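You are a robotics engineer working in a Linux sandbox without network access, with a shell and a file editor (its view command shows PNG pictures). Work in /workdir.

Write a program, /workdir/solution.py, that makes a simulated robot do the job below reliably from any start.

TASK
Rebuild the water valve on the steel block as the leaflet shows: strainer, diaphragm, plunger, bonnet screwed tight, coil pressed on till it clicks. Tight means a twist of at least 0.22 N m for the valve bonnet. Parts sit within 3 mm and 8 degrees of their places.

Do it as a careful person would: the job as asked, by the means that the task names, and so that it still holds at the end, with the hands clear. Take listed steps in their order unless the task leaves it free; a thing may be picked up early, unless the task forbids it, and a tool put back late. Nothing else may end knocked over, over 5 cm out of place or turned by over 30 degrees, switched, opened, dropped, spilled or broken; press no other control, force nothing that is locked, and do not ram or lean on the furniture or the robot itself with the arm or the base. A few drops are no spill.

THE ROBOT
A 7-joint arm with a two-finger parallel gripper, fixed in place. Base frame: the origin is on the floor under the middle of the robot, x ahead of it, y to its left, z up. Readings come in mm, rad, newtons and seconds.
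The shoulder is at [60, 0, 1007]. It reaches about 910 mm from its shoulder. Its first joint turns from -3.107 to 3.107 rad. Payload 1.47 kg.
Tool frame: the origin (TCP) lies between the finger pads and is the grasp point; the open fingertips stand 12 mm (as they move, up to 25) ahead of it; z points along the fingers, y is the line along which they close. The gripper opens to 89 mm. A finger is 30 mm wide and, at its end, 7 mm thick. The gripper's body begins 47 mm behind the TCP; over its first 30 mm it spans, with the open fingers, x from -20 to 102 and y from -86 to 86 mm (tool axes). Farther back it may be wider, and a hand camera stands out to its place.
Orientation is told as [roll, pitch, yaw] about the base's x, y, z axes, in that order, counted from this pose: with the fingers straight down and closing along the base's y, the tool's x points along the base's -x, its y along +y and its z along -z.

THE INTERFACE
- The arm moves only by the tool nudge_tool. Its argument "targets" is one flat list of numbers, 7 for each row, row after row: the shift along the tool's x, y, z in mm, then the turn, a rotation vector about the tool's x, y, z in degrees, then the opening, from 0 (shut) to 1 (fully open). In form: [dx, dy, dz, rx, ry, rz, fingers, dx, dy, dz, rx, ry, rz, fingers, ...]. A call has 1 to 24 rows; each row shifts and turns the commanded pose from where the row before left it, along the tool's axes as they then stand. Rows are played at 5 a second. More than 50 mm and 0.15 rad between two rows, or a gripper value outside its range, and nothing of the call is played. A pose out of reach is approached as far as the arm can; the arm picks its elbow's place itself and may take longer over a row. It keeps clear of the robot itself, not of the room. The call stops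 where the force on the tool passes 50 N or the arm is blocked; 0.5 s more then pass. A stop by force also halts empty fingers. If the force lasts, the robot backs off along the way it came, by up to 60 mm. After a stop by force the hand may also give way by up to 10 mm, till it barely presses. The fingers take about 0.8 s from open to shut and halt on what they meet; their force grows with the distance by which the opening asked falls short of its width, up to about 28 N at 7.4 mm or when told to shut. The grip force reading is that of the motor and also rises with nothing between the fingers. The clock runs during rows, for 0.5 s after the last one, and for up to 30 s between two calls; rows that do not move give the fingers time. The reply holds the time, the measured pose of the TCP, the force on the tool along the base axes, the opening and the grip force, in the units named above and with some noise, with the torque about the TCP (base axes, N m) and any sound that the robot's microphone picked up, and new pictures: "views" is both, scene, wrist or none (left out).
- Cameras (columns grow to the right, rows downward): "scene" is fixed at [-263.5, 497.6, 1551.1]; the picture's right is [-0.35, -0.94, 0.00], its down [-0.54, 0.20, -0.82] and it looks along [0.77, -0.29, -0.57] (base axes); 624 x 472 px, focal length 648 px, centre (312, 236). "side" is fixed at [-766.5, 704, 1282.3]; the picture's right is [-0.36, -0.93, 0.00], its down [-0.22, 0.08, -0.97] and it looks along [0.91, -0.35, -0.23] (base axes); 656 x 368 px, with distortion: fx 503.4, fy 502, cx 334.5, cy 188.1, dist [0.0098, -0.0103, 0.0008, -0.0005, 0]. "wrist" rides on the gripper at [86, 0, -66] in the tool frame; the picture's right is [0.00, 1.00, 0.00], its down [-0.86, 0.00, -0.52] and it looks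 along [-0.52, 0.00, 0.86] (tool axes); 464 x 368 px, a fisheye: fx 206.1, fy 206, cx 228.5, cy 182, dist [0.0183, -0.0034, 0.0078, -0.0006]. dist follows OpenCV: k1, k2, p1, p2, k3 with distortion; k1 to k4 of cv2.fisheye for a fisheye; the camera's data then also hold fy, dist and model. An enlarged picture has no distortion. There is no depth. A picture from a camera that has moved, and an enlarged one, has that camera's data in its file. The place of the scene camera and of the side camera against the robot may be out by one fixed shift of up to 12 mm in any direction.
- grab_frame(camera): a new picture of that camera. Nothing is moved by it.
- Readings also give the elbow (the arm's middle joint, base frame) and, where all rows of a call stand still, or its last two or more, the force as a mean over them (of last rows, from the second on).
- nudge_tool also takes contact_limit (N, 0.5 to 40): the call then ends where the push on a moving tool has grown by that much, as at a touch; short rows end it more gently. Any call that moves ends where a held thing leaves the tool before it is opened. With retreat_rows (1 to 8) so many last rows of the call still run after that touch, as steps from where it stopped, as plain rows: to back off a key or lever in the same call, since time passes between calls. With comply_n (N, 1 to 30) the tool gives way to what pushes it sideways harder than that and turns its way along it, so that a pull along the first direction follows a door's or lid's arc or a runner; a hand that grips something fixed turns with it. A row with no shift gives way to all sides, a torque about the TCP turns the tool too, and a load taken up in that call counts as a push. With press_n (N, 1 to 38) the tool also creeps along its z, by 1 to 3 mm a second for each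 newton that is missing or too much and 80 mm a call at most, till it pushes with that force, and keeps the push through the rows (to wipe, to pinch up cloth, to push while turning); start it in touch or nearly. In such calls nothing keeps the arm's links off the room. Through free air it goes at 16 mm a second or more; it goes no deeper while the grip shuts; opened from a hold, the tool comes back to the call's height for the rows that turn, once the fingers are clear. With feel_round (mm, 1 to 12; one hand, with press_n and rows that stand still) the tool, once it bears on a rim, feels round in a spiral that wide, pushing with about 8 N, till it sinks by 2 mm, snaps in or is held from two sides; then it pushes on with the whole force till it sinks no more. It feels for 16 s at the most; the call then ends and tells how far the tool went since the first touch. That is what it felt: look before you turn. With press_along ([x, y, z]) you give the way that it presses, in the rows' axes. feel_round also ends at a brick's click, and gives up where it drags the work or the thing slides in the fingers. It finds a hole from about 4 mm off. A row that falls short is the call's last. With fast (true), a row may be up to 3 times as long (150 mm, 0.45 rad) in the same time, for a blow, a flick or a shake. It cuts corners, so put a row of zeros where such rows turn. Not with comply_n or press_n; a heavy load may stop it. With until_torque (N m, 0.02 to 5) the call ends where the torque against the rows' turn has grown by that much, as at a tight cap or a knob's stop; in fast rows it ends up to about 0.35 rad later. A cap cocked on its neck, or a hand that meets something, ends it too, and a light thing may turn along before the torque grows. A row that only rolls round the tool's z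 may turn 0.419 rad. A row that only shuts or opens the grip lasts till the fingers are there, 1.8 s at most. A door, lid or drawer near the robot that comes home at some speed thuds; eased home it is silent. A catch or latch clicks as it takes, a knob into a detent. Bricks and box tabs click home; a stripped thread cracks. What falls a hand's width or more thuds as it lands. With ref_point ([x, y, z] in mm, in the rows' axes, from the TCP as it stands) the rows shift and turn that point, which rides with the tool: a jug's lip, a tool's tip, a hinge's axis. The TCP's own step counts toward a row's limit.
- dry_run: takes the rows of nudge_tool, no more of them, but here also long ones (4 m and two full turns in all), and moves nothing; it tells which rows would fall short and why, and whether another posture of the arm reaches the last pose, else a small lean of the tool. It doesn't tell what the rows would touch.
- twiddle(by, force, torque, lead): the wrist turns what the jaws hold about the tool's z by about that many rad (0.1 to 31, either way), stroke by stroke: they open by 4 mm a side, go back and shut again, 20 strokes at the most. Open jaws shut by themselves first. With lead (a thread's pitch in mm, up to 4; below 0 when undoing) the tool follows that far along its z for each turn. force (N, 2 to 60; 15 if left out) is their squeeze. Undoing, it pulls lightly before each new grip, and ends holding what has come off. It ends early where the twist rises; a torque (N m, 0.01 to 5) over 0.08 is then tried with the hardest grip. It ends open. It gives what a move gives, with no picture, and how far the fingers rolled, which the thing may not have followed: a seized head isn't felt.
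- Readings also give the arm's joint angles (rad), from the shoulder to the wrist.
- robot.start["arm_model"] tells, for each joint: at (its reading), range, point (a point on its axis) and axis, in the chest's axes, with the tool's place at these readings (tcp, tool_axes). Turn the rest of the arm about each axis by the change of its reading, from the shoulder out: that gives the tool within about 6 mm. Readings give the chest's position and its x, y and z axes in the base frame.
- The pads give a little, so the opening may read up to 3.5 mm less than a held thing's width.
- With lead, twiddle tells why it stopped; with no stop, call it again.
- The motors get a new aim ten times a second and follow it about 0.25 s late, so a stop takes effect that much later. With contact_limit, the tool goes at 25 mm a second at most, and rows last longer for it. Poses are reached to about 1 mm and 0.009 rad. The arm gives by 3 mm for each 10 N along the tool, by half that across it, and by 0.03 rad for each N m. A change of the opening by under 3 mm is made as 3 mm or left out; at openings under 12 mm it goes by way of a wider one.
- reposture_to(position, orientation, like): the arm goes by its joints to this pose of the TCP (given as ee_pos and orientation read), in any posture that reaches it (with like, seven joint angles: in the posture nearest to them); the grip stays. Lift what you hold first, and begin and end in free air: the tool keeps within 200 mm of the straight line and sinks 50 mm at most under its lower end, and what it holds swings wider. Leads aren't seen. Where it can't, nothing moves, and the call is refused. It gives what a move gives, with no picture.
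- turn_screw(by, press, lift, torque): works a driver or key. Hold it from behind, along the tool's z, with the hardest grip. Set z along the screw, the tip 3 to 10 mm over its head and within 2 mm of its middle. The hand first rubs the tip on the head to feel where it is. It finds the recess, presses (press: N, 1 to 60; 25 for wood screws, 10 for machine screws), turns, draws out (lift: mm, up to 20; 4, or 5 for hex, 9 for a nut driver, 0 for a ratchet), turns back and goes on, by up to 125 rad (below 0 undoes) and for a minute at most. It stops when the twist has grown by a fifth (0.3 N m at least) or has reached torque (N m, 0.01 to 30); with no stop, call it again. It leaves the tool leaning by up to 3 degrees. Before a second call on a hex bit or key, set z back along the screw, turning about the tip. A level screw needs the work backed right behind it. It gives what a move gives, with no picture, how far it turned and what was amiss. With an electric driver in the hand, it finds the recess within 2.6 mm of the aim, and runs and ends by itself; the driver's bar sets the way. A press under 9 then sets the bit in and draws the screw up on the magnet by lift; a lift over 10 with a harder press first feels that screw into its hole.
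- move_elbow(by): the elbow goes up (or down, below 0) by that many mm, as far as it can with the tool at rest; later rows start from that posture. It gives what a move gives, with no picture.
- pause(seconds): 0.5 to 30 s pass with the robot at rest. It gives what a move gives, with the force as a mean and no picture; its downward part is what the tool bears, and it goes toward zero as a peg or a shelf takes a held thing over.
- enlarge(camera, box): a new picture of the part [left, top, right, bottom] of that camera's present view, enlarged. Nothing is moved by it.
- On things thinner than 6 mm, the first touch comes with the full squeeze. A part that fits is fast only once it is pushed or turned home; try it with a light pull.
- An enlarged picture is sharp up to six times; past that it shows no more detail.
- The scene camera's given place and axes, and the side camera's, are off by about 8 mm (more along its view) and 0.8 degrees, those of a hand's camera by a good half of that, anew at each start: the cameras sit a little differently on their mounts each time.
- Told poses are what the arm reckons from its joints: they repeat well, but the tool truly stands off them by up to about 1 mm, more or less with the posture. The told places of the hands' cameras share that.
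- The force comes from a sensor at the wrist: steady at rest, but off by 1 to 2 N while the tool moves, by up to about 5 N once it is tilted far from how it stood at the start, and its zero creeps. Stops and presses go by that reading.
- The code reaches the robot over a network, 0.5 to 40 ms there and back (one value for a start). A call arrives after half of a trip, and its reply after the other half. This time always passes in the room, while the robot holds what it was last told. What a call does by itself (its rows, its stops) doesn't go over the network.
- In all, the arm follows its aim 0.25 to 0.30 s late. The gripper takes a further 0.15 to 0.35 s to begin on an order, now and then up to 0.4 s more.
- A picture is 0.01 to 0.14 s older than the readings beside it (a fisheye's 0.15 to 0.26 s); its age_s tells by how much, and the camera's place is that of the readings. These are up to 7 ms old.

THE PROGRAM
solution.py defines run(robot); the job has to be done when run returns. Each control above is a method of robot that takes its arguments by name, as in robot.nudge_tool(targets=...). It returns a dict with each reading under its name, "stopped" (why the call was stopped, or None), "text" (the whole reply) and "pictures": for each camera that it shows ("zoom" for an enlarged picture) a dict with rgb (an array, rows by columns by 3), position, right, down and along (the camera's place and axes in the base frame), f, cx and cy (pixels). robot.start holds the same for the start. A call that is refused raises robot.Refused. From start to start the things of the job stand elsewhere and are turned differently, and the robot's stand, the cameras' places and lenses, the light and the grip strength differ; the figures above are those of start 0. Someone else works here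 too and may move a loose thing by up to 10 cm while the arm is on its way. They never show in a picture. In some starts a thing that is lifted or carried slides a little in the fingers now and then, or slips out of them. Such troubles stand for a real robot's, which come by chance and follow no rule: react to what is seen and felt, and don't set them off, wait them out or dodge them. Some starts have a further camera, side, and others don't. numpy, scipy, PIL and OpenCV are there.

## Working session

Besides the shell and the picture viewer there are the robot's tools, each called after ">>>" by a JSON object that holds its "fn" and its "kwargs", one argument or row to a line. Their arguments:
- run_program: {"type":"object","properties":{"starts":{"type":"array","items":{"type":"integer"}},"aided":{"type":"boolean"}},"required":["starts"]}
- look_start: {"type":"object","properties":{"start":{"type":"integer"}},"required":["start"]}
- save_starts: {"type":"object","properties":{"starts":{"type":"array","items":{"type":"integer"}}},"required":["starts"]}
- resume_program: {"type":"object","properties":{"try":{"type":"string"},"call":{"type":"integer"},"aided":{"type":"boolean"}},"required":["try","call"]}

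Start 0 reads:
t: 0.0
ee_pos: [435.2, 265.6, 1058.4]
orientation: [0.002, -0.002, -0.002]
wrist_force: [0.0, 0.0, 0.0]
ft_torque: [0.0, 0.0, 0.0]
width: 88.7
finger_force: 0.1
joint angles: [0.616, -0.07, 0.0, 1.857, 0.0, 1.353, -2.524]
elbow: [86.2, 17.7, 1303.0]
chest position: [-0.1, 0.1, 1007.0]
chest axes: [[1.0, 0.0, 0.0], [0.0, 1.0, 0.0], [0.0, 0.0, 1.0]]
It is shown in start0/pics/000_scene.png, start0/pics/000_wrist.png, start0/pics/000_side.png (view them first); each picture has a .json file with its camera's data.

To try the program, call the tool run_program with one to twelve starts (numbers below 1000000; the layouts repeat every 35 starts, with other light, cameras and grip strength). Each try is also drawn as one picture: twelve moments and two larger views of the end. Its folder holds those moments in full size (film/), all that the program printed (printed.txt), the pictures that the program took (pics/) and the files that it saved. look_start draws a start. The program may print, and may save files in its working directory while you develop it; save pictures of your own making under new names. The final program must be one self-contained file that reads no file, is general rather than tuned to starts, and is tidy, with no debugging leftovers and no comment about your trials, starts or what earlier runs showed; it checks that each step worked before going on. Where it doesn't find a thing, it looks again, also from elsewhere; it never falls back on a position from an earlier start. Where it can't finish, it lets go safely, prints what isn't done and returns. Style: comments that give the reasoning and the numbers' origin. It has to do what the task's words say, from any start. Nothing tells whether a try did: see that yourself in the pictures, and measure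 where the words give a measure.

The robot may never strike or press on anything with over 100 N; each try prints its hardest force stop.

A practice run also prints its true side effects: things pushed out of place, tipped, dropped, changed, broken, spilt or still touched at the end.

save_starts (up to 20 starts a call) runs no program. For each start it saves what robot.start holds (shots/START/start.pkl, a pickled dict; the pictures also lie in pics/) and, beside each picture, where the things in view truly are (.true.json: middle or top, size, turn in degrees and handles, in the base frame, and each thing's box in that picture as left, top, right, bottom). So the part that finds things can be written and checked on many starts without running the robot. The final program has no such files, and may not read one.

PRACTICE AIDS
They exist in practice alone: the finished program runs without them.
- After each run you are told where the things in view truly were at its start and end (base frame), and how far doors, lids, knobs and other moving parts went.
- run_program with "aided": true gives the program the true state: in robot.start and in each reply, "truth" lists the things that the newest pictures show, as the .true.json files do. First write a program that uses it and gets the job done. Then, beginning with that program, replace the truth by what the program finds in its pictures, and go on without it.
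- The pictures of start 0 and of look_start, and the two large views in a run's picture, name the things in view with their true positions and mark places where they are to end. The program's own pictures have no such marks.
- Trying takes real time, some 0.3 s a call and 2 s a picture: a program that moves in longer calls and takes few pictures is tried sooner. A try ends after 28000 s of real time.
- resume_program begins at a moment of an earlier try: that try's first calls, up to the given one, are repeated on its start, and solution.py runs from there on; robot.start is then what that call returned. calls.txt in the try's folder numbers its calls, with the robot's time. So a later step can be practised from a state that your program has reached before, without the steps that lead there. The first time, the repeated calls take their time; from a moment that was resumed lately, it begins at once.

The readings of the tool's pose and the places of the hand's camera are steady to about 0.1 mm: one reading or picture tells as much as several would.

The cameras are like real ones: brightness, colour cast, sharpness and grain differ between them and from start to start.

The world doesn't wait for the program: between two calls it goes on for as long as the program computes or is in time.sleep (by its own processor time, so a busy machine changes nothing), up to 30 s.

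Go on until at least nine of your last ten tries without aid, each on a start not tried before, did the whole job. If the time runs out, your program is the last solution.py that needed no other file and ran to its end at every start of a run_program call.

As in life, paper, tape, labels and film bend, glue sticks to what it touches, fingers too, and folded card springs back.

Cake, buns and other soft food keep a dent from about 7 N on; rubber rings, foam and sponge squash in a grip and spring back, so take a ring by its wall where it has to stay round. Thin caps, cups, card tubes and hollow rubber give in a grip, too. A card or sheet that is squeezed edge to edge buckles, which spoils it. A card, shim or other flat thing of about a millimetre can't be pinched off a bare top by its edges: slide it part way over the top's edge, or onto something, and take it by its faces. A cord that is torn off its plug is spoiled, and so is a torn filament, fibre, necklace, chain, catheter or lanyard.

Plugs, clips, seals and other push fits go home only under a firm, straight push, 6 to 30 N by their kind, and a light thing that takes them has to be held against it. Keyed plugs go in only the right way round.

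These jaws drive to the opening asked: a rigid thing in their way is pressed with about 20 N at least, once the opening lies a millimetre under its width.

```bash
cd /workdir; ls -laR . | head -50; for f in start0/pics/*.json; do echo $f; cat $f; echo; done; nproc; free -g; python3 -c "import cv2, scipy, numpy, PIL; print(cv2.__version__, scipy.__version__, numpy.__version__, PIL.__version__)"
```

```text
.:
total 16
drwxr-xr-x  4 agent agent 4096 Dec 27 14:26 .
drwxr-xr-x 22 root  root  4096 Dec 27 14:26 ..
drwxr-xr-x  2 agent agent 4096 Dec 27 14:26 pics
drwxr-xr-x  3 agent agent 4096 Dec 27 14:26 start0

./pics:
total 8
drwxr-xr-x 2 agent agent 4096 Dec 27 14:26 .
drwxr-xr-x 4 agent agent 4096 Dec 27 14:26 ..

./start0:
total 12
drwxr-xr-x 3 agent agent 4096 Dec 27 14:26 .
drwxr-xr-x 4 agent agent 4096 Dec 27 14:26 ..
drwxr-xr-x 2 agent agent 4096 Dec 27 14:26 pics

./start0/pics:
total 972
drwxr-xr-x 2 agent agent   4096 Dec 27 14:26 .
drwxr-xr-x 3 agent agent   4096 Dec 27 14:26 ..
-rw-r--r-- 1 agent agent    198 Jan  1  1970 000_scene.json
-rw-r--r-- 1 agent agent 392188 Jan  1  1970 000_scene.png
-rw-r--r-- 1 agent agent    276 Jan  1  1970 000_side.json
-rw-r--r-- 1 agent agent 350793 Jan  1  1970 000_side.png
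-rw-r--r-- 1 agent agent    270 Jan  1  1970 000_wrist.json
-rw-r--r-- 1 agent agent 229331 Jan  1  1970 000_wrist.png
start0/pics/000_scene.json
{"position": [-263.5, 497.6, 1551.1], "right": [-0.3492, -0.9371, 0.0], "down": [-0.5384, 0.2006, -0.8184], "along": [0.7669, -0.2858, -0.5746], "f": 648.4, "cx": 312.0, "cy": 236.0, "age_s": 0.083}
start0/pics/000_side.json
{"position": [-766.5, 704.0, 1282.3], "right": [-0.3631, -0.9317, 0.0], "down": [-0.217, 0.0846, -0.9725], "along": [0.9061, -0.3532, -0.2329], "f": 503.4, "cx": 334.5, "cy": 188.1, "fy": 502.0, "dist": [0.0098, -0.0103, 0.0008, -0.0005, 0], "model": "radial", "age_s": 0.067}
start0/pics/000_wrist.json
{"position": [348.1, 265.9, 1124.2], "right": [0.0007, 1.0, 0.0008], "down": [0.8554, -0.0011, 0.5179], "along": [0.5179, 0.0003, -0.8554], "f": 206.1, "cx": 228.5, "cy": 182.0, "fy": 206.0, "dist": [0.0183, -0.0034, 0.0078, -0.0006], "model": "fisheye", "age_s": 0.237}
2
               total        used        free      shared  buff/cache   available
Mem:               3           0           3           0           0           3
Swap:              0           0           0
4.12.0 1.16.1 2.3.5 12.3.0
```

View /workdir/start0/pics/000_scene.png

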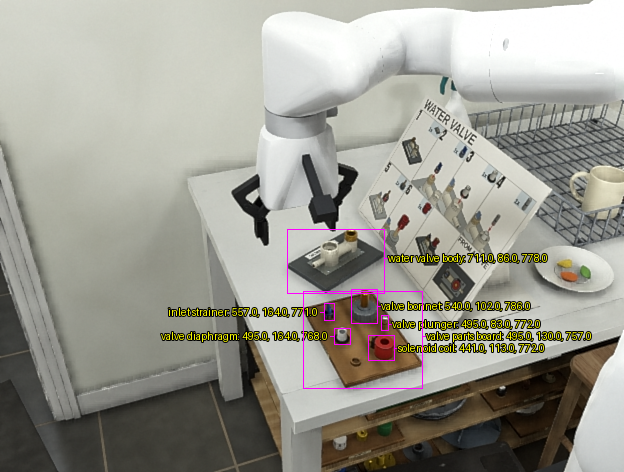

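View /workdir/start0/pics/000_wrist.png

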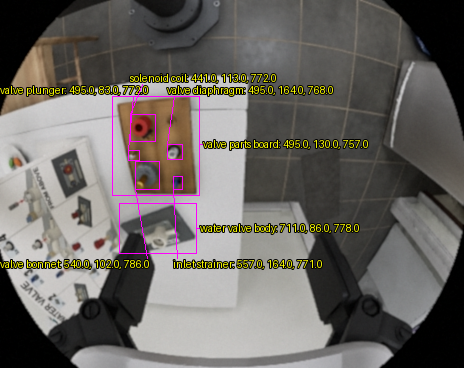

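View /workdir/start0/pics/000_side.png

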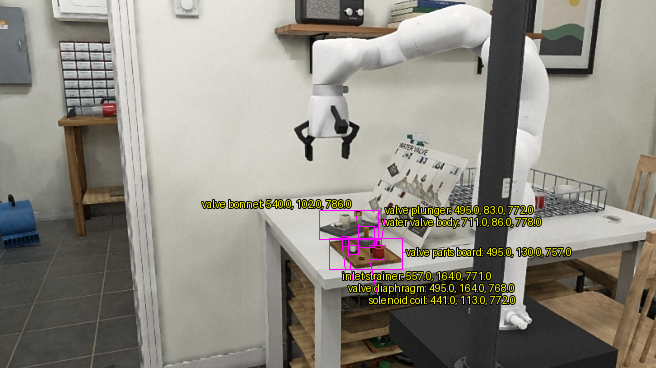

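>>> {"fn": "save_starts", "kwargs": {
  "starts": [0,1,2,3,4,5,6,7,8,9,10,11,12,13,14,15,16,17,18,19]
}}

```text
shots/0: start.pkl, pics/000_scene.true.json, pics/000_wrist.true.json, pics/000_side.true.json
shots/1: start.pkl, pics/000_scene.true.json, pics/000_wrist.true.json, pics/000_side.true.json
shots/2: start.pkl, pics/000_scene.true.json, pics/000_wrist.true.json, pics/000_side.true.json
shots/3: start.pkl, pics/000_scene.true.json, pics/000_wrist.true.json, pics/000_side.true.json
shots/4: start.pkl, pics/000_scene.true.json, pics/000_wrist.true.json, pics/000_side.true.json
shots/5: start.pkl, pics/000_scene.true.json, pics/000_wrist.true.json, pics/000_side.true.json
shots/6: start.pkl, pics/000_scene.true.json, pics/000_wrist.true.json, pics/000_side.true.json
shots/7: start.pkl, pics/000_scene.true.json, pics/000_wrist.true.json, pics/000_side.true.json
shots/8: start.pkl, pics/000_scene.true.json, pics/000_wrist.true.json, pics/000_side.true.json
shots/9: start.pkl, pics/000_scene.true.json, pics/000_wrist.true.json, pics/000_side.true.json
shots/10: start.pkl, pics/000_scene.true.json, pics/000_wrist.true.json, pics/000_side.true.json
shots/11: start.pkl, pics/000_scene.true.json, pics/000_wrist.true.json, pics/000_side.true.json
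shots/12: start.pkl, pics/000_scene.true.json, pics/000_wrist.true.json, pics/000_side.true.json
shots/13: start.pkl, pics/000_scene.true.json, pics/000_wrist.true.json, pics/000_side.true.json
shots/14: start.pkl, pics/000_scene.true.json, pics/000_wrist.true.json, pics/000_side.true.json
shots/15: start.pkl, pics/000_scene.true.json, pics/000_wrist.true.json, pics/000_side.true.json
shots/16: start.pkl, pics/000_scene.true.json, pics/000_wrist.true.json, pics/000_side.true.json
shots/17: start.pkl, pics/000_scene.true.json, pics/000_wrist.true.json, pics/000_side.true.json
shots/18: start.pkl, pics/000_scene.true.json, pics/000_wrist.true.json, pics/000_side.true.json
shots/19: start.pkl, pics/000_scene.true.json, pics/000_wrist.true.json, pics/000_side.true.json
```

```bash
cd /workdir; ls -R shots/0; cat shots/0/pics/000_scene.true.json; echo; python3 -c "
import pickle
d=pickle.load(open('shots/0/start.pkl','rb'))
for k,v in d.items():
    if k=='pictures':
        for c,p in v.items(): print(c,{a:(b if a!='rgb' else b.shape) for a,b in p.items()})
    else: print(k,repr(v))
"
```

```text
shots/0:
pics
start.pkl

shots/0/pics:
000_scene.json
000_scene.png
000_scene.true.json
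000_side.json
000_side.png
000_side.true.json
000_wrist.json
000_wrist.png
000_wrist.true.json
{"time_s": 0.0, "things": [{"name": "water valve body", "centre": [711.0, 86.0, 778.0], "size": [170.0, 110.0, 56.0], "yaw": 113.0, "tilt": 0, "foot_top_z": [750.0, 806.0], "box": [287, 229, 384, 293]}, {"name": "inlet strainer", "centre": [557.0, 164.0, 771.0], "size": [18.0, 18.0, 27.0], "yaw": 180.0, "tilt": 0, "foot_top_z": [758.0, 785.0], "box": [324, 303, 334, 320]}, {"name": "valve diaphragm", "centre": [495.0, 164.0, 768.0], "size": [28.0, 28.0, 20.0], "yaw": 180.0, "tilt": 0, "foot_top_z": [758.0, 778.0], "box": [334, 328, 350, 344]}, {"name": "valve plunger", "centre": [495.0, 83.0, 772.0], "size": [10.0, 10.0, 28.0], "yaw": 87.0, "tilt": 0, "foot_top_z": [758.0, 786.0], "box": [381, 315, 388, 330]}, {"name": "valve bonnet", "centre": [540.0, 102.0, 786.0], "size": [46.0, 46.0, 56.0], "yaw": 180.0, "tilt": 0, "foot_top_z": [758.0, 814.0], "box": [351, 289, 377, 323]}, {"name": "solenoid coil", "centre": [441.0, 113.0, 772.0], "size": [32.0, 38.0, 28.0], "yaw": -58.0, "tilt": 0, "foot_top_z": [758.0, 786.0], "box": [368, 335, 394, 360]}, {"name": "valve parts board", "centre": [495.0, 130.0, 757.0], "size": [200.0, 140.0, 14.0], "yaw": 180.0, "tilt": 0, "foot_top_z": [750.0, 764.0], "box": [303, 291, 422, 388]}]}
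stopped None
text 't: 0.0\nee_pos: [435.2, 265.6, 1058.4]\norientation: [0.002, -0.002, -0.002]\nwrist_force: [0.0, 0.0, 0.0]\nft_torque: [0.0, 0.0, 0.0]\nwidth: 88.7\nfinger_force: 0.1\njoint angles: [0.616, -0.07, 0.0, 1.857, 0.0, 1.353, -2.524]\nelbow: [86.2, 17.7, 1303.0]\nchest position: [-0.1, 0.1, 1007.0]\nchest axes: [[1.0, 0.0, 0.0], [0.0, 1.0, 0.0], [0.0, 0.0, 1.0]]'
t 0.0
ee_pos [435.2, 265.6, 1058.4]
orientation [0.002, -0.002, -0.002]
wrist_force [0.0, 0.0, 0.0]
ft_torque [0.0, 0.0, 0.0]
width 88.7
finger_force 0.1
joint angles [0.616, -0.07, 0.0, 1.857, 0.0, 1.353, -2.524]
elbow [86.2, 17.7, 1303.0]
chest position [-0.1, 0.1, 1007.0]
chest axes [[1.0, 0.0, 0.0], [0.0, 1.0, 0.0], [0.0, 0.0, 1.0]]
scene {'position': array([-263.5,  497.6, 1551.1]), 'right': array([-0.3492, -0.9371,  0.    ]), 'down': array([-0.5384,  0.2006, -0.8184]), 'along': array([ 0.7669, -0.2858, -0.5746]), 'f': 648.4, 'cx': 312.0, 'cy': 236.0, 'age_s': 0.083, 'rgb': (472, 624, 3)}
wrist {'position': array([ 348.1,  265.9, 1124.2]), 'right': array([7.e-04, 1.e+00, 8.e-04]), 'down': array([ 0.8554, -0.0011,  0.5179]), 'along': array([ 5.179e-01,  3.000e-04, -8.554e-01]), 'f': 206.1, 'cx': 228.5, 'cy': 182.0, 'fy': 206.0, 'dist': array([ 0.0183, -0.0034,  0.0078, -0.0006]), 'model': 'fisheye', 'age_s': 0.237, 'rgb': (368, 464, 3)}
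side {'position': array([-766.5,  704. , 1282.3]), 'right': array([-0.3631, -0.9317,  0.    ]), 'down': array([-0.217 ,  0.0846, -0.9725]), 'along': array([ 0.9061, -0.3532, -0.2329]), 'f': 503.4, 'cx': 334.5, 'cy': 188.1, 'fy': 502.0, 'dist': array([ 0.0098, -0.0103,  0.0008, -0.0005,  0.    ]), 'model': 'radial', 'age_s': 0.067, 'rgb': (368, 656, 3)}
arm_model {'at': [0.6161, -0.06964, -0.00017, 1.85755, 0.00035, 1.35176, -2.52444], 'range': [[-3.05433, 3.05433], [-2.02458, 2.05949], [-3.05433, 3.05433], [-0.05236, 3.15905], [-3.05433, 3.05433], [-1.65806, 3.10669], [-3.05433, 3.05433]], 'point': [[60.0, 0.0, 0.0], [60.0, 0.0, 0.0], [43.4, -11.8, 292.3], [86.1, 18.5, 295.9], [372.7, 221.4, 297.8], [372.7, 221.4, 297.8], [434.9, 265.4, 201.0]], 'axis': [[0.0, 0.0, 1.0], [-0.5779, 0.8161, 0.0], [-0.0568, -0.0402, 0.9976], [-0.5778, 0.8162, 0.0], [0.7971, 0.5642, -0.2154], [-0.5777, 0.8162, 0.0003], [0.0014, 0.0013, -1.0]], 'slides': [False, False, False, False, False, False, False], 'tcp': [435.1, 265.6, 51.2], 'tool_axes': [[-1.0, 0.0013, -0.0014], [0.0013, 1.0, 0.0013], [0.0014, 0.0013, -1.0]]}
```

>>> {"fn": "save_starts", "kwargs": {
  "starts": [20,21,22,23,24,25,26,27,28,29,30,31,32,33,34]
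}}

```text
start 20: the simulator could not run this start; take another
shots/21: start.pkl, pics/000_scene.true.json, pics/000_wrist.true.json, pics/000_side.true.json
shots/22: start.pkl, pics/000_scene.true.json, pics/000_wrist.true.json, pics/000_side.true.json
shots/23: start.pkl, pics/000_scene.true.json, pics/000_wrist.true.json, pics/000_side.true.json
shots/24: start.pkl, pics/000_scene.true.json, pics/000_wrist.true.json, pics/000_side.true.json
shots/25: start.pkl, pics/000_scene.true.json, pics/000_wrist.true.json, pics/000_side.true.json
shots/26: start.pkl, pics/000_scene.true.json, pics/000_wrist.true.json, pics/000_side.true.json
shots/27: start.pkl, pics/000_scene.true.json, pics/000_wrist.true.json, pics/000_side.true.json
shots/28: start.pkl, pics/000_scene.true.json, pics/000_wrist.true.json, pics/000_side.true.json
shots/29: start.pkl, pics/000_scene.true.json, pics/000_wrist.true.json, pics/000_side.true.json
shots/30: start.pkl, pics/000_scene.true.json, pics/000_wrist.true.json, pics/000_side.true.json
shots/31: start.pkl, pics/000_scene.true.json, pics/000_wrist.true.json, pics/000_side.true.json
shots/32: start.pkl, pics/000_scene.true.json, pics/000_wrist.true.json, pics/000_side.true.json
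shots/33: start.pkl, pics/000_scene.true.json, pics/000_wrist.true.json, pics/000_side.true.json
shots/34: start.pkl, pics/000_scene.true.json, pics/000_wrist.true.json, pics/000_side.true.json
```

```bash
cd /workdir; cat > tab.py <<'E'
import json,pickle,glob,os
import numpy as np
from PIL import Image
for s in range(35):
    if not os.path.exists(f'shots/{s}/start.pkl'): continue
    d=pickle.load(open(f'shots/{s}/start.pkl','rb'))
    T={}
    for c in ('scene','wrist','side'):
        f=f'shots/{s}/pics/000_{c}.true.json'
        if os.path.exists(f):
            for t in json.load(open(f))['things']: T[t['name']]=t
    print(s,d['ee_pos'],d['orientation'],d['chest position'],d['scene']['position'],d['scene']['rgb'].shape,round(d['scene']['f']),d['wrist']['f'],d['wrist']['rgb'].shape)
    for n,t in T.items(): print('    ',n,t['centre'],t['size'],t['yaw'],t['tilt'],t['foot_top_z'])
E
python3 tab.py | head -150
```

```text
Traceback (most recent call last):
  File "/workdir/tab.py", line 12, in <module>
    print(s,d['ee_pos'],d['orientation'],d['chest position'],d['scene']['position'],d['scene']['rgb'].shape,round(d['scene']['f']),d['wrist']['f'],d['wrist']['rgb'].shape)
                                                             ~^^^^^^^^^
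KeyError: 'scene'
```

```bash
cd /workdir; mkdir -p v; python3 -c "
from PIL import Image
import os
S=[s for s in range(35) if os.path.exists(f'shots/{s}/start.pkl')]
for k in range(0,36,12):
    M=Image.new('RGB',(4*480,3*364))
    for i,s in enumerate(S[k:k+12]):
        M.paste(Image.open(f'shots/{s}/pics/000_scene.png').resize((480,364)),((i%4)*480,(i//4)*364))
    M.save(f'v/scenes{k}.png')
"
```

```text
(no output)
```

View /workdir/v/scenes0.png

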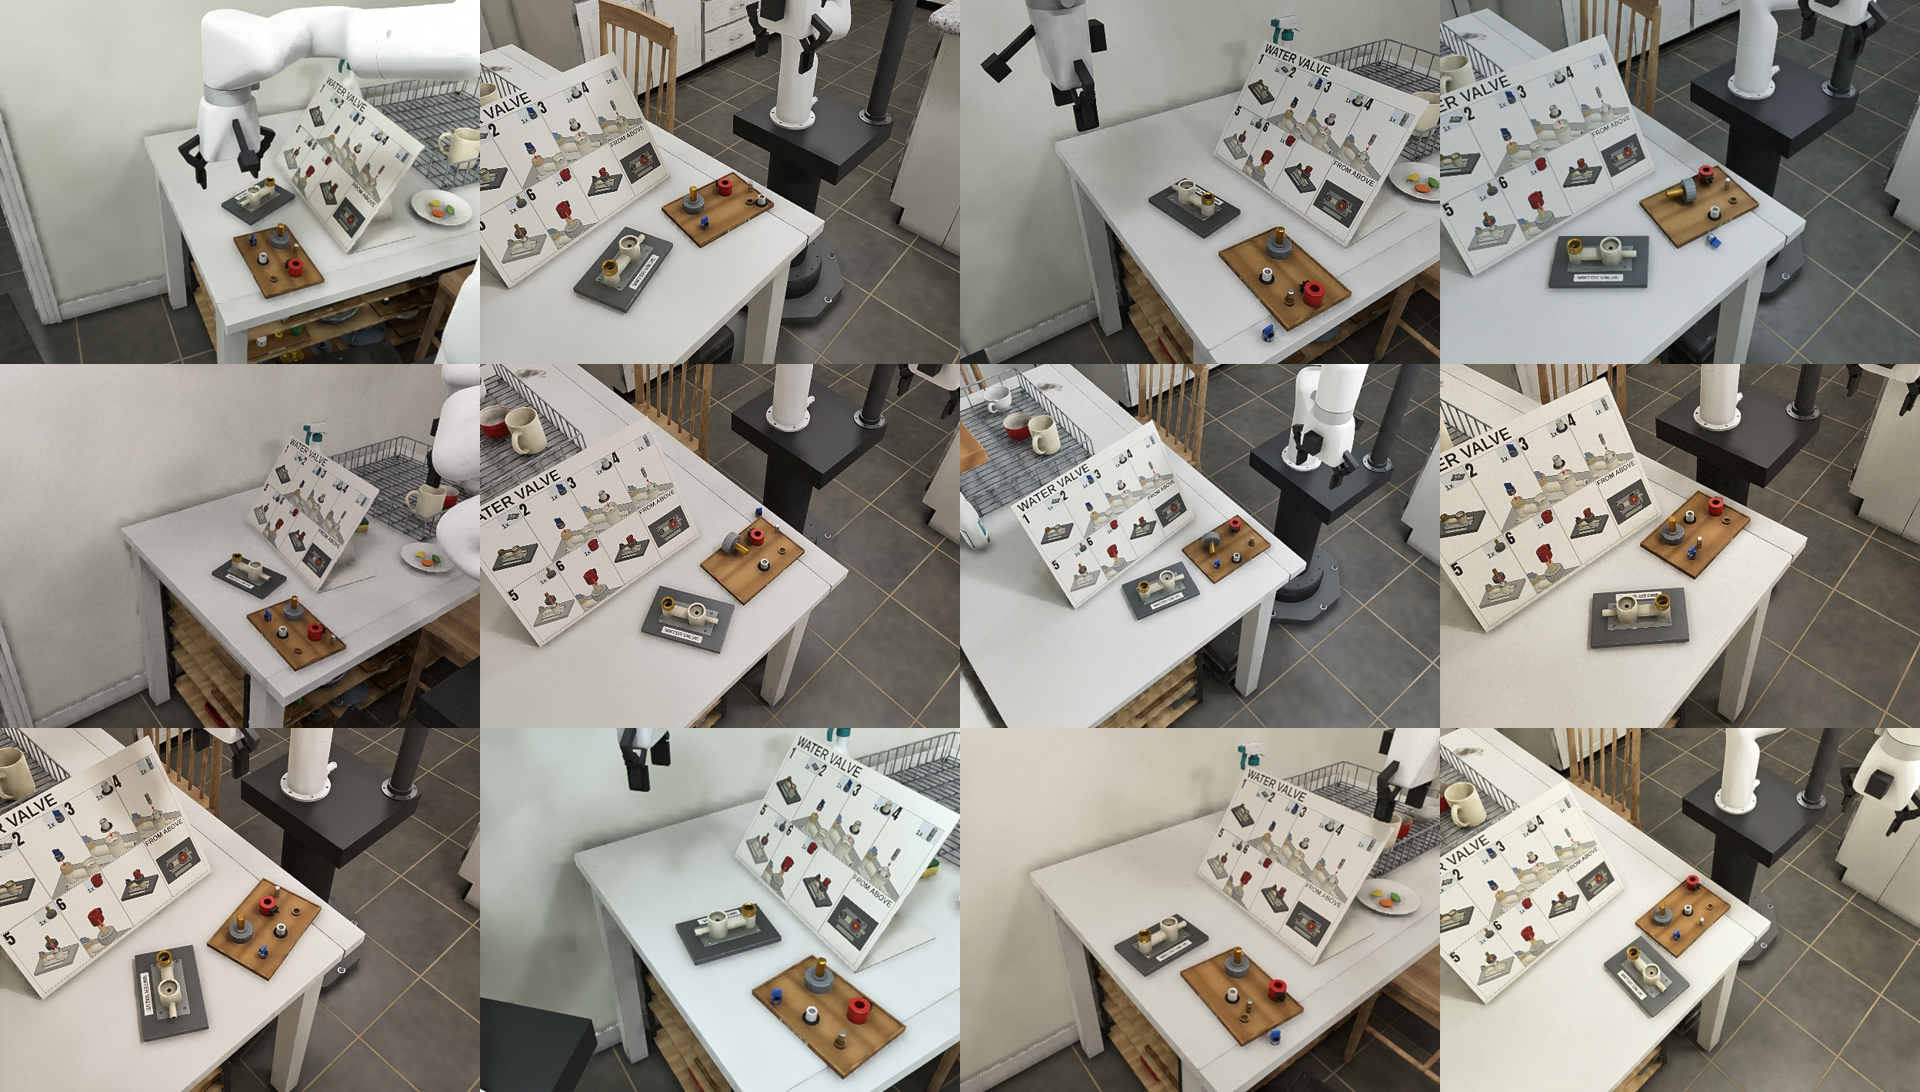

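```bash
cd /workdir; cat > tab.py <<'E'
import json,pickle,glob,os
import numpy as np
from PIL import Image
for s in range(35):
    if not os.path.exists(f'shots/{s}/start.pkl'): continue
    d=pickle.load(open(f'shots/{s}/start.pkl','rb'))
    P=d['pictures']
    T={}
    for c in ('scene','wrist','side'):
        f=f'shots/{s}/pics/000_{c}.true.json'
        if os.path.exists(f):
            for t in json.load(open(f))['things']: T[t['name']]=t
    print(s,d['ee_pos'],d['orientation'][2],d['chest position'][2],P['scene']['position'],P['scene']['rgb'].shape[:2],round(P['scene']['f']),P['wrist']['f'],P['wrist']['rgb'].shape[:2])
    print('    ',' | '.join(f"{n.split()[-1][:5]} {[int(x) for x in t['centre']]} y{int(t['yaw'])}"+(f" T{t['tilt']}" if t['tilt'] else '') for n,t in T.items()))
E
python3 tab.py
```

```text
0 [435.2, 265.6, 1058.4] -0.002 1007.0 [-263.5  497.6 1551.1] (472, 624) 648 206.1 (368, 464)
     body [711, 86, 778] y113 | strai [557, 164, 771] y180 | diaph [495, 164, 768] y180 | plung [495, 83, 772] y87 | bonne [540, 102, 786] y180 | coil [441, 113, 772] y-58 | board [495, 130, 757] y180
1 [380.2, 162.6, 1080.1] 0.0 1006.9 [1042.9  599.9 1438.4] (472, 624) 608 206.1 (368, 464)
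     body [729, 97, 778] y-161 | strai [554, 133, 771] y171 | diaph [418, 172, 768] y-26 | plung [404, 131, 772] y-61 | bonne [528, 75, 786] y171 | coil [443, 87, 772] y171 | board [487, 110, 757] y171
2 [390.1, 290.6, 1058.4] 0.002 1007.0 [ 207.5 -318.  1352.4] (472, 624) 589 206.1 (368, 464)
     body [614, 325, 778] y103 | strai [540, -11, 763] y-176 | diaph [611, 79, 768] y-92 | plung [610, 19, 772] y-92 | bonne [674, 122, 786] y-92 | coil [646, 5, 772] y5
3 [261.3, 307.2, 1064.8] -0.002 1007.0 [1016.2  699.6 1483.9] (472, 624) 648 206.1 (368, 464)
     body [721, 209, 778] y137 | strai [539, 317, 759] y1 T90 | diaph [491, 273, 768] y-25 | plung [418, 237, 772] y79 | bonne [511, 193, 781] y-13 T90 | coil [430, 189, 772] y-27 | board [488, 226, 757] y171
4 [383.9, -54.7, 1075.3] 0.002 1007.0 [-196.6  917.1 1534.5] (472, 624) 648 206.1 (368, 464)
     body [678, 272, 778] y-163 | strai [509, 339, 771] y176 | diaph [447, 344, 768] y176 | plung [361, 272, 772] y-85 | bonne [487, 279, 786] y176 | coil [402, 285, 772] y176 | top [447, -168, 762] y-150 T9 | sauce [460, -190, 760] y0 | stub [448, -210, 762] y-30 T8 | peel [485, -190, 763] y90 T6 | leafl [717, 40, 883] y170
5 [156.6, 390.2, 1070.2] 0.0 1006.9 [ 942.4  661.9 1650.1] (472, 624) 608 206.1 (368, 464)
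     body [702, 293, 778] y120 | strai [392, 199, 763] y149 | diaph [495, 314, 768] y-180 | plung [404, 269, 772] y156 | bonne [510, 245, 781] y98 T90 | coil [455, 251, 772] y-180
6 [372.0, 275.0, 1070.4] 0.0 1007.1 [1055.8  726.7 1821.4] (472, 624) 648 206.1 (368, 464)
     body [712, 124, 778] y167 | strai [556, 160, 771] y179 | diaph [502, 177, 768] y-105 | plung [434, 163, 772] y179 | bonne [532, 112, 781] y57 T90 | coil [436, 96, 772] y-55 | board [493, 128, 757] y179
7 [191.3, 416.3, 1026.0] 0.0 1007.0 [ 999.9  591.7 1523.2] (472, 624) 630 206.1 (368, 464)
     body [673, 251, 778] y-48 | strai [504, 243, 771] y179 | diaph [425, 179, 768] y-32 | plung [475, 240, 772] y-38 | bonne [486, 181, 786] y179 | coil [368, 207, 772] y106 | board [441, 209, 757] y179
8 [425.6, 115.2, 1060.3] 0.0 1006.8 [ 867.3  647.6 1554.2] (472, 624) 645 206.1 (368, 464)
     body [672, 249, 778] y61 | strai [498, 306, 771] y-166 | diaph [438, 291, 768] y-166 | plung [379, 221, 772] y143 | bonne [496, 242, 786] y-166 | coil [419, 237, 772] y0 | leafl [648, -2, 883] y-175 | board [446, 258, 757] y-166 | top [447, -218, 762] y-150 T9
9 [207.2, 454.9, 1062.6] 0.0 1007.0 [ 482.6 -238.1 1399.6] (472, 624) 648 206.1 (368, 464)
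     body [331, 452, 778] y-144 | strai [445, 306, 771] y14 | diaph [502, 283, 768] y-39 | plung [548, 245, 772] y-39 | bonne [507, 359, 786] y-39 | coil [573, 306, 772] y-39 | leafl [498, 625, 883] y-48
10 [455.9, -68.5, 1057.6] 0.0 1007.0 [  98.4  653.2 1362.9] (472, 624) 567 206.1 (368, 464)
     body [705, 280, 778] y-86 | strai [386, 266, 763] y-123 | diaph [495, 265, 768] y-18 | plung [456, 261, 772] y-61 | bonne [547, 209, 786] y175 | coil [449, 197, 772] y57 | leafl [668, -33, 883] y176 | top [497, -218, 762] y-150 T9 | sauce [510, -240, 760] y0 | peel [535, -240, 763] y90 T6 | stub [498, -260, 762] y-30 T8 | board [504, 240, 757] y175
11 [232.5, 423.1, 1054.7] 0.0 1007.0 [ 960.   574.7 1621.7] (472, 624) 555 206.1 (368, 464)
     body [674, 230, 778] y85 | strai [557, 214, 771] y180 | diaph [484, 184, 768] y-135 | plung [490, 234, 772] y26 | bonne [540, 152, 786] y180 | coil [416, 140, 772] y-15
12 [365.9, 140.1, 1071.6] 0.0 1007.1 [ 280.3  665.1 1608.6] (472, 624) 614 206.1 (368, 464)
     body [657, 321, 778] y-105 | strai [507, 314, 771] y180 | diaph [403, 328, 768] y-115 | plung [355, 220, 772] y-52 | bonne [490, 252, 786] y-180 | coil [405, 251, 772] y-180 | board [445, 280, 757] y180 | top [447, -168, 762] y-150 T9 | leafl [728, 45, 883] y168
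13 [406.3, 221.4, 1037.9] 0.0 1006.9 [ 118.  620. 1478.] (472, 624) 648 206.1 (368, 464)
     body [654, 301, 778] y117 | strai [443, 379, 759] y-163 T90 | diaph [441, 303, 768] y178 | plung [352, 251, 772] y52 | bonne [483, 239, 786] y178 | coil [398, 241, 772] y178 | board [439, 269, 757] y178 | leafl [651, 72, 883] y-178
14 [470.4, 252.3, 1009.6] 0.0 1006.8 [ -17.5  583.  1352.8] (472, 624) 638 206.1 (368, 464)
     body [634, 327, 778] y101 | strai [501, 329, 771] y-73 | diaph [435, 312, 768] y168 | plung [355, 300, 772] y-123 | bonne [490, 252, 786] y-180 | coil [405, 251, 772] y-180 | board [445, 280, 757] y-180 | leafl [647, 59, 883] y-173
15 [238.5, 394.3, 1094.5] 0.0 1007.2 [ -43.2  736.2 1392.6] (472, 624) 648 206.1 (368, 464)
     body [629, 255, 778] y65 | strai [466, 352, 771] y-72 | diaph [396, 331, 768] y-74 | plung [335, 260, 772] y-63 | bonne [457, 275, 781] y-9 T90 | coil [342, 305, 772] y-157 | board [413, 316, 757] y-166
16 [415.8, 277.9, 1103.2] -0.003 1007.0 [ 208.9  599.4 1539.3] (472, 624) 648 206.1 (368, 464)
     body [650, 173, 778] y77 | strai [445, 259, 763] y1 | diaph [432, 212, 768] y180 | plung [395, 231, 772] y45 | bonne [477, 150, 786] y180 | coil [354, 139, 772] y126 | board [432, 178, 757] y180
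17 [155.5, 481.3, 1052.3] 0.0 1007.1 [ 319.5 -323.6 1444.9] (472, 624) 648 206.1 (368, 464)
     body [624, 241, 778] y-125 | strai [457, 314, 771] y-180 | diaph [395, 314, 768] y-180 | plung [310, 335, 772] y180 | bonne [440, 252, 786] y-180 | coil [355, 251, 772] y-180 | board [395, 280, 757] y-180
18 [429.7, 263.6, 1013.2] 0.0 1007.1 [ 912.8  667.9 1507.9] (472, 624) 648 206.1 (368, 464)
     body [625, 314, 778] y-110 | strai [459, 343, 771] y-175 | diaph [397, 338, 768] y-175 | plung [291, 279, 764] y29 | bonne [447, 280, 786] y-175 | coil [362, 272, 772] y-175 | board [400, 304, 757] y-175 | leafl [568, 61, 883] y-179
19 [371.9, 383.0, 1076.2] 0.0 1007.2 [1015.4  464.  1548.7] (472, 624) 623 206.1 (368, 464)
     body [680, 122, 778] y155 | strai [505, 192, 771] y-177 | diaph [444, 188, 768] y-177 | plung [400, 194, 772] y117 | bonne [492, 129, 786] y-177 | coil [407, 123, 772] y-177 | board [445, 154, 757] y-177
21 [453.8, -13.1, 1040.6] 0.002 1007.0 [ 130.5  520.5 1434. ] (472, 624) 648 206.1 (368, 464)
     body [710, 150, 778] y71 | strai [564, 202, 771] y172 | diaph [476, 160, 768] y124 | plung [432, 189, 772] y-117 | bonne [538, 143, 786] y172 | coil [418, 148, 772] y-178 | leafl [658, -131, 883] y-179 | board [498, 177, 757] y172 | top [497, -318, 762] y-150 T9 | sauce [510, -340, 760] y0 | peel [535, -340, 763] y90 T6 | stub [498, -360, 762] y-30 T8
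22 [203.7, 317.6, 1025.7] -0.002 1006.9 [1005.7  715.8 1322. ] (472, 624) 648 206.1 (368, 464)
     body [658, 166, 778] y176 | strai [502, 178, 771] y179 | diaph [458, 184, 768] y-126 | plung [380, 179, 772] y179 | bonne [485, 116, 786] y179 | coil [400, 116, 772] y179 | board [440, 144, 757] y179
23 [368.6, 131.8, 1100.1] 0.0 1007.1 [ -52.3  589.7 1398.5] (472, 624) 625 206.1 (368, 464)
     body [635, 318, 778] y-42 | strai [459, 323, 771] y179 | diaph [321, 343, 768] y130 | plung [310, 236, 772] y65 | bonne [440, 261, 786] y179 | coil [355, 262, 772] y179 | board [396, 290, 757] y179 | leafl [632, 53, 883] y178
24 [392.8, 97.4, 1104.8] 0.0 1007.0 [   1.6  585.4 1350.6] (472, 624) 648 206.1 (368, 464)
     body [664, 173, 778] y-173 | strai [500, 232, 771] y-175 | diaph [438, 227, 768] y-175 | plung [415, 153, 772] y-82 | bonne [488, 169, 786] y-175 | coil [368, 151, 772] y-56 | board [441, 193, 757] y-175 | leafl [720, -36, 883] y179
25 [413.9, 206.3, 1054.3] -0.002 1007.1 [ 174.7 -210.7 1354.4] (472, 624) 648 206.1 (368, 464)
     body [311, 561, 778] y74 | strai [339, 407, 771] y-96 | diaph [333, 357, 768] y-50 | plung [343, 314, 772] y-32 | bonne [402, 363, 781] y-137 T90 | coil [339, 262, 773] y-126 T2 | board [366, 342, 757] y-96 | leafl [618, 525, 883] y-86
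26 [243.0, 462.8, 1037.9] 0.0 1006.9 [ 918.8  621.6 1504.8] (472, 624) 609 206.1 (368, 464)
     body [684, 205, 778] y91 | strai [500, 323, 759] y176 T90 | diaph [493, 255, 768] y174 | plung [409, 290, 772] y39 | bonne [491, 193, 781] y31 T90 | coil [424, 218, 772] y173 | board [490, 221, 757] y174
27 [340.8, 344.0, 1045.5] 0.0 1007.1 [1002.3  520.3 1541. ] (472, 624) 648 206.1 (368, 464)
     body [669, 195, 778] y-6 | strai [507, 264, 771] y-180 | diaph [445, 264, 768] y180 | plung [335, 189, 764] y116 | bonne [490, 202, 786] y180 | coil [411, 194, 772] y-66 | board [445, 230, 757] y-180
28 [434.1, 251.1, 1052.3] 0.0 1006.9 [ -36.3  784.9 1725.7] (472, 624) 648 206.1 (368, 464)
     body [691, 311, 778] y-82 | strai [475, 149, 759] y20 T90 | diaph [531, 306, 768] y-99 | plung [403, 312, 772] y-158 | bonne [533, 250, 786] y-178 | coil [470, 296, 772] y62 | board [487, 277, 757] y-178 | leafl [704, 38, 883] y-179
29 [380.3, -158.2, 1089.5] 0.002 1007.0 [-256.9  638.  1635.5] (472, 624) 648 206.1 (368, 464)
     body [708, 206, 778] y129 | strai [554, 236, 771] y172 | diaph [492, 245, 768] y172 | plung [395, 169, 772] y164 | bonne [528, 177, 786] y172 | coil [464, 199, 772] y105 | top [497, -218, 762] y-150 T9 | stub [498, -260, 762] y-30 T8 | sauce [510, -240, 760] y0 | peel [535, -240, 763] y90 T6 | leafl [676, -16, 883] y-179
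30 [248.1, 359.3, 1081.6] 0.0 1007.0 [ 111.3  807.1 1454.1] (472, 624) 648 206.1 (368, 464)
     body [713, 294, 778] y-179 | strai [563, 246, 771] y-179 | diaph [501, 245, 768] y-179 | plung [533, 249, 772] y-8 | bonne [547, 184, 786] y-179 | coil [462, 182, 772] y-179 | board [501, 211, 757] y-179
31 [442.1, 299.8, 1047.8] 0.0 1007.1 [ 446.7 -335.1 1387.6] (472, 624) 643 206.1 (368, 464)
     body [463, 362, 778] y-79 | strai [465, 212, 771] y-90 | diaph [450, 159, 768] y12 | plung [509, 72, 772] y19 | bonne [527, 195, 786] y-90 | coil [528, 110, 772] y-90 | board [499, 150, 757] y-90 | leafl [712, 431, 883] y-98
32 [472.6, 12.8, 1029.0] -0.007 1007.1 [1002.1  450.3 1522.6] (472, 624) 648 206.1 (368, 464)Traceback (most recent call last):
  File "/workdir/tab.py", line 14, in <module>
    print('    ',' | '.join(f"{n.split()[-1][:5]} {[int(x) for x in t['centre']]} y{int(t['yaw'])}"+(f" T{t['tilt']}" if t['tilt'] else '') for n,t in T.items()))
                 ~~~~~~~~~~^^^^^^^^^^^^^^^^^^^^^^^^^^^^^^^^^^^^^^^^^^^^^^^^^^^^^^^^^^^^^^^^^^^^^^^^^^^^^^^^^^^^^^^^^^^^^^^^^^^^^^^^^^^^^^^^^^^^^^^^^^^^^^^^^^^^^^
  File "/workdir/tab.py", line 14, in <genexpr>
    print('    ',' | '.join(f"{n.split()[-1][:5]} {[int(x) for x in t['centre']]} y{int(t['yaw'])}"+(f" T{t['tilt']}" if t['tilt'] else '') for n,t in T.items()))
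                                                                                        ~^^^^^^^
KeyError: 'yaw'
```

```bash
cd /workdir; sed -i "s/int(t\['yaw'\])/int(t.get('yaw',999))/; s/if t\['tilt'\]/if t.get('tilt')/" tab.py; python3 tab.py | tail -6; cat shots/32/pics/000_scene.true.json; echo; cat shots/3/pics/000_scene.true.json; cat shots/4/pics/000_scene.true.json
cat > solution.py <<'E'
import numpy as np
def run(robot):
    print(robot.start.keys())
    for box in ([0,50,200,200],[100,50,260,200],[0,180,150,380],[100,150,260,320],[110,280,260,410],[230,210,390,330]):
        r=robot.enlarge(camera='scene',box=box)
        print({k:(v if k!='rgb' else v.shape) for k,v in r['pictures']['zoom'].items()})
        print(r['text'])
    r=robot.enlarge(camera='wrist',box=[150,120,250,200])
    print({k:(v if k!='rgb' else v.shape) for k,v in r['pictures']['zoom'].items()})
E
```

```text
32 [472.6, 12.8, 1029.0] -0.007 1007.1 [1002.1  450.3 1522.6] (472, 624) 648 206.1 (368, 464)
     body [651, 178, 778] y180 | strai [414, 78, 759] y-4 T90 | diaph [482, 233, 768] y119 | plung [394, 241, 772] y167 | bonne [495, 161, 786] y-179 | coil [440, 178, 772] y-9 | leafl [631, -76, 883] y-176 | board [449, 188, 757] y-179 | top [447, -268, 762] y-150 T9 | peel [485, -290, 763] y90 T6 | sauce [460, -290, 760] y0 | stub [448, -310, 762] y-30 T8 | spong [672, -291, 766] y999
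33 [258.6, 287.0, 1064.4] 0.0 1007.1 [ -81.9  667.7 1332.4] (472, 624) 648 206.1 (368, 464)
     body [631, 205, 778] y-150 | strai [450, 309, 771] y-167 | diaph [390, 295, 768] y-167 | plung [330, 186, 772] y15 | bonne [423, 236, 781] y169 T90 | coil [365, 225, 772] y-167 | board [398, 262, 757] y-167
34 [425.5, -181.7, 1009.9] -0.002 1007.2 [  50.   495.6 1409. ] (472, 624) 530 206.1 (368, 464)
     body [728, 217, 778] y62 | strai [373, 91, 759] y137 T90 | diaph [497, 217, 768] y-177 | plung [420, 195, 772] y88 | bonne [545, 157, 786] y-177 | coil [460, 152, 772] y-177 | top [497, -268, 762] y-150 T9 | sauce [510, -290, 760] y0 | stub [498, -310, 762] y-30 T8 | peel [535, -290, 763] y90 T6 | leafl [671, -51, 883] y-176 | mug [680, -475, 813] y40
{"time_s": 0.0, "things": [{"name": "water valve body", "centre": [651.0, 178.0, 778.0], "size": [170.0, 110.0, 56.0], "yaw": 180.0, "tilt": 0, "foot_top_z": [750.0, 806.0], "box": [188, 283, 324, 421]}, {"name": "inlet strainer", "centre": [414.0, 78.0, 759.0], "size": [18.0, 18.0, 27.0], "yaw": -4.0, "tilt": 90, "foot_top_z": [746.0, 771.0], "box": [270, 196, 289, 212]}, {"name": "valve diaphragm", "centre": [482.0, 233.0, 768.0], "size": [28.0, 28.0, 20.0], "yaw": 119.0, "tilt": 0, "foot_top_z": [758.0, 778.0], "box": [341, 258, 360, 278]}, {"name": "valve plunger", "centre": [394.0, 241.0, 772.0], "size": [10.0, 10.0, 28.0], "yaw": 167.0, "tilt": 0, "foot_top_z": [758.0, 786.0], "box": [376, 217, 384, 233]}, {"name": "valve bonnet", "centre": [495.0, 161.0, 786.0], "size": [46.0, 46.0, 56.0], "yaw": -179.0, "tilt": 0, "foot_top_z": [758.0, 814.0], "box": [285, 232, 318, 272]}, {"name": "solenoid coil", "centre": [440.0, 178.0, 772.0], "size": [32.0, 38.0, 28.0], "yaw": -9.0, "tilt": 0, "foot_top_z": [758.0, 786.0], "box":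 [316, 217, 345, 245]}, {"name": "water valve leaflet", "centre": [631.0, -76.0, 883.0], "size": [420.0, 193.0, 265.0], "yaw": -176.0, "tilt": 0, "foot_top_z": [750.0, 1015.0], "box": [0, 28, 240, 420]}, {"name": "valve parts board", "centre": [449.0, 188.0, 757.0], "size": [200.0, 140.0, 14.0], "yaw": -179.0, "tilt": 0, "foot_top_z": [750.0, 764.0], "box": [259, 185, 400, 315]}, {"name": "carrot top", "centre": [447.0, -268.0, 762.0], "size": [36.0, 22.0, 14.0], "yaw": -150.0, "tilt": 9, "foot_top_z": [753.0, 771.0]}, {"name": "lemon peel", "centre": [485.0, -290.0, 763.0], "size": [36.0, 22.0, 14.0], "yaw": 90.0, "tilt": 6, "foot_top_z": [754.0, 771.0]}, {"name": "scrap saucer", "centre": [460.0, -290.0, 760.0], "size": [150.0, 148.0, 20.0], "yaw": 0.0, "tilt": 0, "foot_top_z": [750.0, 770.0]}, {"name": "celery stub", "centre": [448.0, -310.0, 762.0], "size": [36.0, 22.0, 14.0], "yaw": -30.0, "tilt": 8, "foot_top_z": [753.0, 772.0]}, {"name": "dish sponge", "centre": [672.0, -291.0, 766.0], "corners": [[632.0, -254.0, 753.0], [622.0, -313.0, 767.0], [711.0, -328.0, 779.0], [721.0, -269.0, 753.0]], "top_z": 782.0}]}
{"time_s": 0.0, "things": [{"name": "water valve body", "centre": [721.0, 209.0, 778.0], "size": [170.0, 110.0, 56.0], "yaw": 137.0, "tilt": 0, "foot_top_z": [750.0, 806.0], "box": [141, 306, 272, 374]}, {"name": "inlet strainer", "centre": [539.0, 317.0, 759.0], "size": [18.0, 18.0, 27.0], "yaw": 1.0, "tilt": 90, "foot_top_z": [748.0, 769.0], "box": [345, 303, 366, 322]}, {"name": "valve diaphragm", "centre": [491.0, 273.0, 768.0], "size": [28.0, 28.0, 20.0], "yaw": -25.0, "tilt": 0, "foot_top_z": [758.0, 778.0], "box": [348, 267, 366, 287]}, {"name": "valve plunger", "centre": [418.0, 237.0, 772.0], "size": [10.0, 10.0, 28.0], "yaw": 79.0, "tilt": 0, "foot_top_z":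 [758.0, 786.0], "box": [370, 231, 377, 247]}, {"name": "valve bonnet", "centre": [511.0, 193.0, 781.0], "size": [46.0, 46.0, 56.0], "yaw": -13.0, "tilt": 90, "foot_top_z": [758.0, 804.0], "box": [293, 230, 334, 262]}, {"name": "solenoid coil", "centre": [430.0, 189.0, 772.0], "size": [32.0, 38.0, 28.0], "yaw": -27.0, "tilt": 0, "foot_top_z": [758.0, 786.0], "box": [335, 214, 356, 239]}, {"name": "valve parts board", "centre": [488.0, 226.0, 757.0], "size": [200.0, 140.0, 14.0], "yaw": 171.0, "tilt": 0, "foot_top_z": [750.0, 764.0], "box": [259, 214, 415, 323]}]}{"time_s": 0.0, "things": [{"name": "water valve body", "centre": [678.0, 272.0, 778.0], "size": [170.0, 110.0, 56.0], "yaw": -163.0, "tilt": 0, "foot_top_z": [750.0, 806.0], "box": [275, 245, 373, 306]}, {"name": "inlet strainer", "centre": [509.0, 339.0, 771.0], "size": [18.0, 18.0, 27.0], "yaw": 176.0, "tilt": 0, "foot_top_z": [758.0, 785.0], "box": [343, 318, 353, 335]}, {"name": "valve diaphragm", "centre": [447.0, 344.0, 768.0], "size": [28.0, 28.0, 20.0], "yaw": 176.0, "tilt": 0, "foot_top_z": [758.0, 778.0], "box": [359, 340, 375, 357]}, {"name": "valve plunger", "centre": [361.0, 272.0, 772.0], "size": [10.0, 10.0, 28.0], "yaw": -85.0, "tilt": 0, "foot_top_z": [758.0, 786.0], "box": [429, 350, 436, 366]}, {"name": "valve bonnet", "centre": [487.0, 279.0, 786.0], "size": [46.0, 46.0, 56.0], "yaw": 176.0, "tilt": 0, "foot_top_z": [758.0, 814.0], "box": [368, 300, 395, 334]}, {"name": "solenoid coil", "centre": [402.0, 285.0, 772.0], "size": [32.0, 38.0, 28.0], "yaw": 176.0, "tilt": 0, "foot_top_z": [758.0, 786.0], "box": [399, 336, 424, 360]}, {"name": "carrot top", "centre": [447.0, -168.0, 762.0], "size": [36.0, 22.0, 14.0], "yaw": -150.0, "tilt": 9, "foot_top_z": [753.0, 771.0], "box": [547, 254, 564, 263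]}, {"name": "scrap saucer", "centre": [460.0, -190.0, 760.0], "size": [150.0, 148.0, 20.0], "yaw": 0.0, "tilt": 0, "foot_top_z": [750.0, 770.0], "box": [521, 231, 591, 270]}, {"name": "celery stub", "centre": [448.0, -210.0, 762.0], "size": [36.0, 22.0, 14.0], "yaw": -30.0, "tilt": 8, "foot_top_z": [753.0, 772.0], "box": [562, 247, 573, 258]}, {"name": "lemon peel", "centre": [485.0, -190.0, 763.0], "size": [36.0, 22.0, 14.0], "yaw": 90.0, "tilt": 6, "foot_top_z": [754.0, 771.0], "box": [540, 243, 553, 251]}, {"name": "water valve leaflet", "centre": [717.0, 40.0, 883.0], "size": [420.0, 193.0, 265.0], "yaw": 170.0, "tilt": 0, "foot_top_z": [750.0, 1015.0], "box": [319, 92, 494, 298]}]}
```

>>> {"fn": "run_program", "kwargs": {
  "starts": [1],
  "aided": true
}}

```text
start 1: the program ran to its end; ended at 0 s after 7 calls; force stops 0; side effects: none; picture: runs/003_start1/film.png
truly, at the start (base frame, mm): water valve body middle [729.0, 97.0, 778.0], turned -161.0 degrees; inlet strainer middle [554.0, 133.0, 771.0], turned 171.0 degrees; valve diaphragm middle [418.0, 172.0, 768.0], turned -26.0 degrees; valve plunger middle [404.0, 131.0, 772.0], turned -61.0 degrees; valve bonnet middle [528.0, 75.0, 786.0], turned 171.0 degrees; solenoid coil middle [443.0, 87.0, 772.0], turned 171.0 degrees; valve parts board middle [487.0, 110.0, 757.0], turned 171.0 degrees
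truly, at the end (base frame, mm): water valve body middle [729.0, 97.0, 778.0], turned -161.0 degrees; inlet strainer middle [554.0, 133.0, 771.0], turned 171.0 degrees; valve diaphragm middle [418.0, 172.0, 768.0], turned -26.0 degrees; valve plunger middle [404.0, 131.0, 772.0], turned -61.0 degrees; valve bonnet middle [528.0, 75.0, 786.0], turned 171.0 degrees; solenoid coil middle [443.0, 87.0, 772.0], turned 171.0 degrees; valve parts board middle [487.0, 110.0, 757.0], turned 171.0 degrees
dict_keys(['stopped', 'text', 't', 'ee_pos', 'orientation', 'wrist_force', 'ft_torque', 'width', 'finger_force', 'joint angles', 'elbow', 'chest position', 'chest axes', 'truth', 'pictures', 'arm_model'])
{'position': array([1042.9,  599.9, 1438.4]), 'right': array([-0.6827,  0.7307,  0.    ]), 'down': array([ 0.4662,  0.4356, -0.77  ]), 'along': array([-0.5626, -0.5257, -0.638 ]), 'f': 1896.8, 'cx': 973.4, 'cy': 582.3, 'age_s': 0.072, 'rgb': (472, 624, 3)}
3.12 times; it has an f, cx and cy of its own
{'position': array([1042.9,  599.9, 1438.4]), 'right': array([-0.6827,  0.7307,  0.    ]), 'down': array([ 0.4662,  0.4356, -0.77  ]), 'along': array([-0.5626, -0.5257, -0.638 ]), 'f': 1913.0, 'cx': 727.4, 'cy': 585.3, 'age_s': 0.102, 'rgb': (472, 624, 3)}
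3.15 times; it has an f, cx and cy of its own
{'position': array([1042.9,  599.9, 1438.4]), 'right': array([-0.6827,  0.7307,  0.    ]), 'down': array([ 0.4662,  0.4356, -0.77  ]), 'along': array([-0.5626, -0.5257, -0.638 ]), 'f': 1434.7, 'cx': 736.3, 'cy': 132.2, 'age_s': 0.065, 'rgb': (472, 624, 3)}
2.36 times; it has an f, cx and cy of its own
{'position': array([1042.9,  599.9, 1438.4]), 'right': array([-0.6827,  0.7307,  0.    ]), 'down': array([ 0.4662,  0.4356, -0.77  ]), 'along': array([-0.5626, -0.5257, -0.638 ]), 'f': 1687.9, 'cx': 678.5, 'cy': 238.8, 'age_s': 0.095, 'rgb': (472, 624, 3)}
2.78 times; it has an f, cx and cy of its own
{'position': array([1042.9,  599.9, 1438.4]), 'right': array([-0.6827,  0.7307,  0.    ]), 'down': array([ 0.4662,  0.4356, -0.77  ]), 'along': array([-0.5626, -0.5257, -0.638 ]), 'f': 2207.3, 'cx': 773.1, 'cy': -159.8, 'age_s': 0.059, 'rgb': (472, 624, 3)}
3.63 times; it has an f, cx and cy of its own
{'position': array([1042.9,  599.9, 1438.4]), 'right': array([-0.6827,  0.7307,  0.    ]), 'down': array([ 0.4662,  0.4356, -0.77  ]), 'along': array([-0.5626, -0.5257, -0.638 ]), 'f': 2371.0, 'cx': 319.8, 'cy': 103.4, 'age_s': 0.079, 'rgb': (472, 624, 3)}
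3.90 times; it has an f, cx and cy of its own
{'position': array([ 293.5,  162.1, 1146.4]), 'right': array([8.e-04, 1.e+00, 1.e-04]), 'down': array([ 8.560e-01, -7.000e-04,  5.169e-01]), 'along': array([ 5.169e-01, -4.000e-04, -8.560e-01]), 'f': 893.2, 'cx': 367.5, 'cy': 336.2, 'age_s': 0.167, 'rgb': (464, 464, 3)}
```

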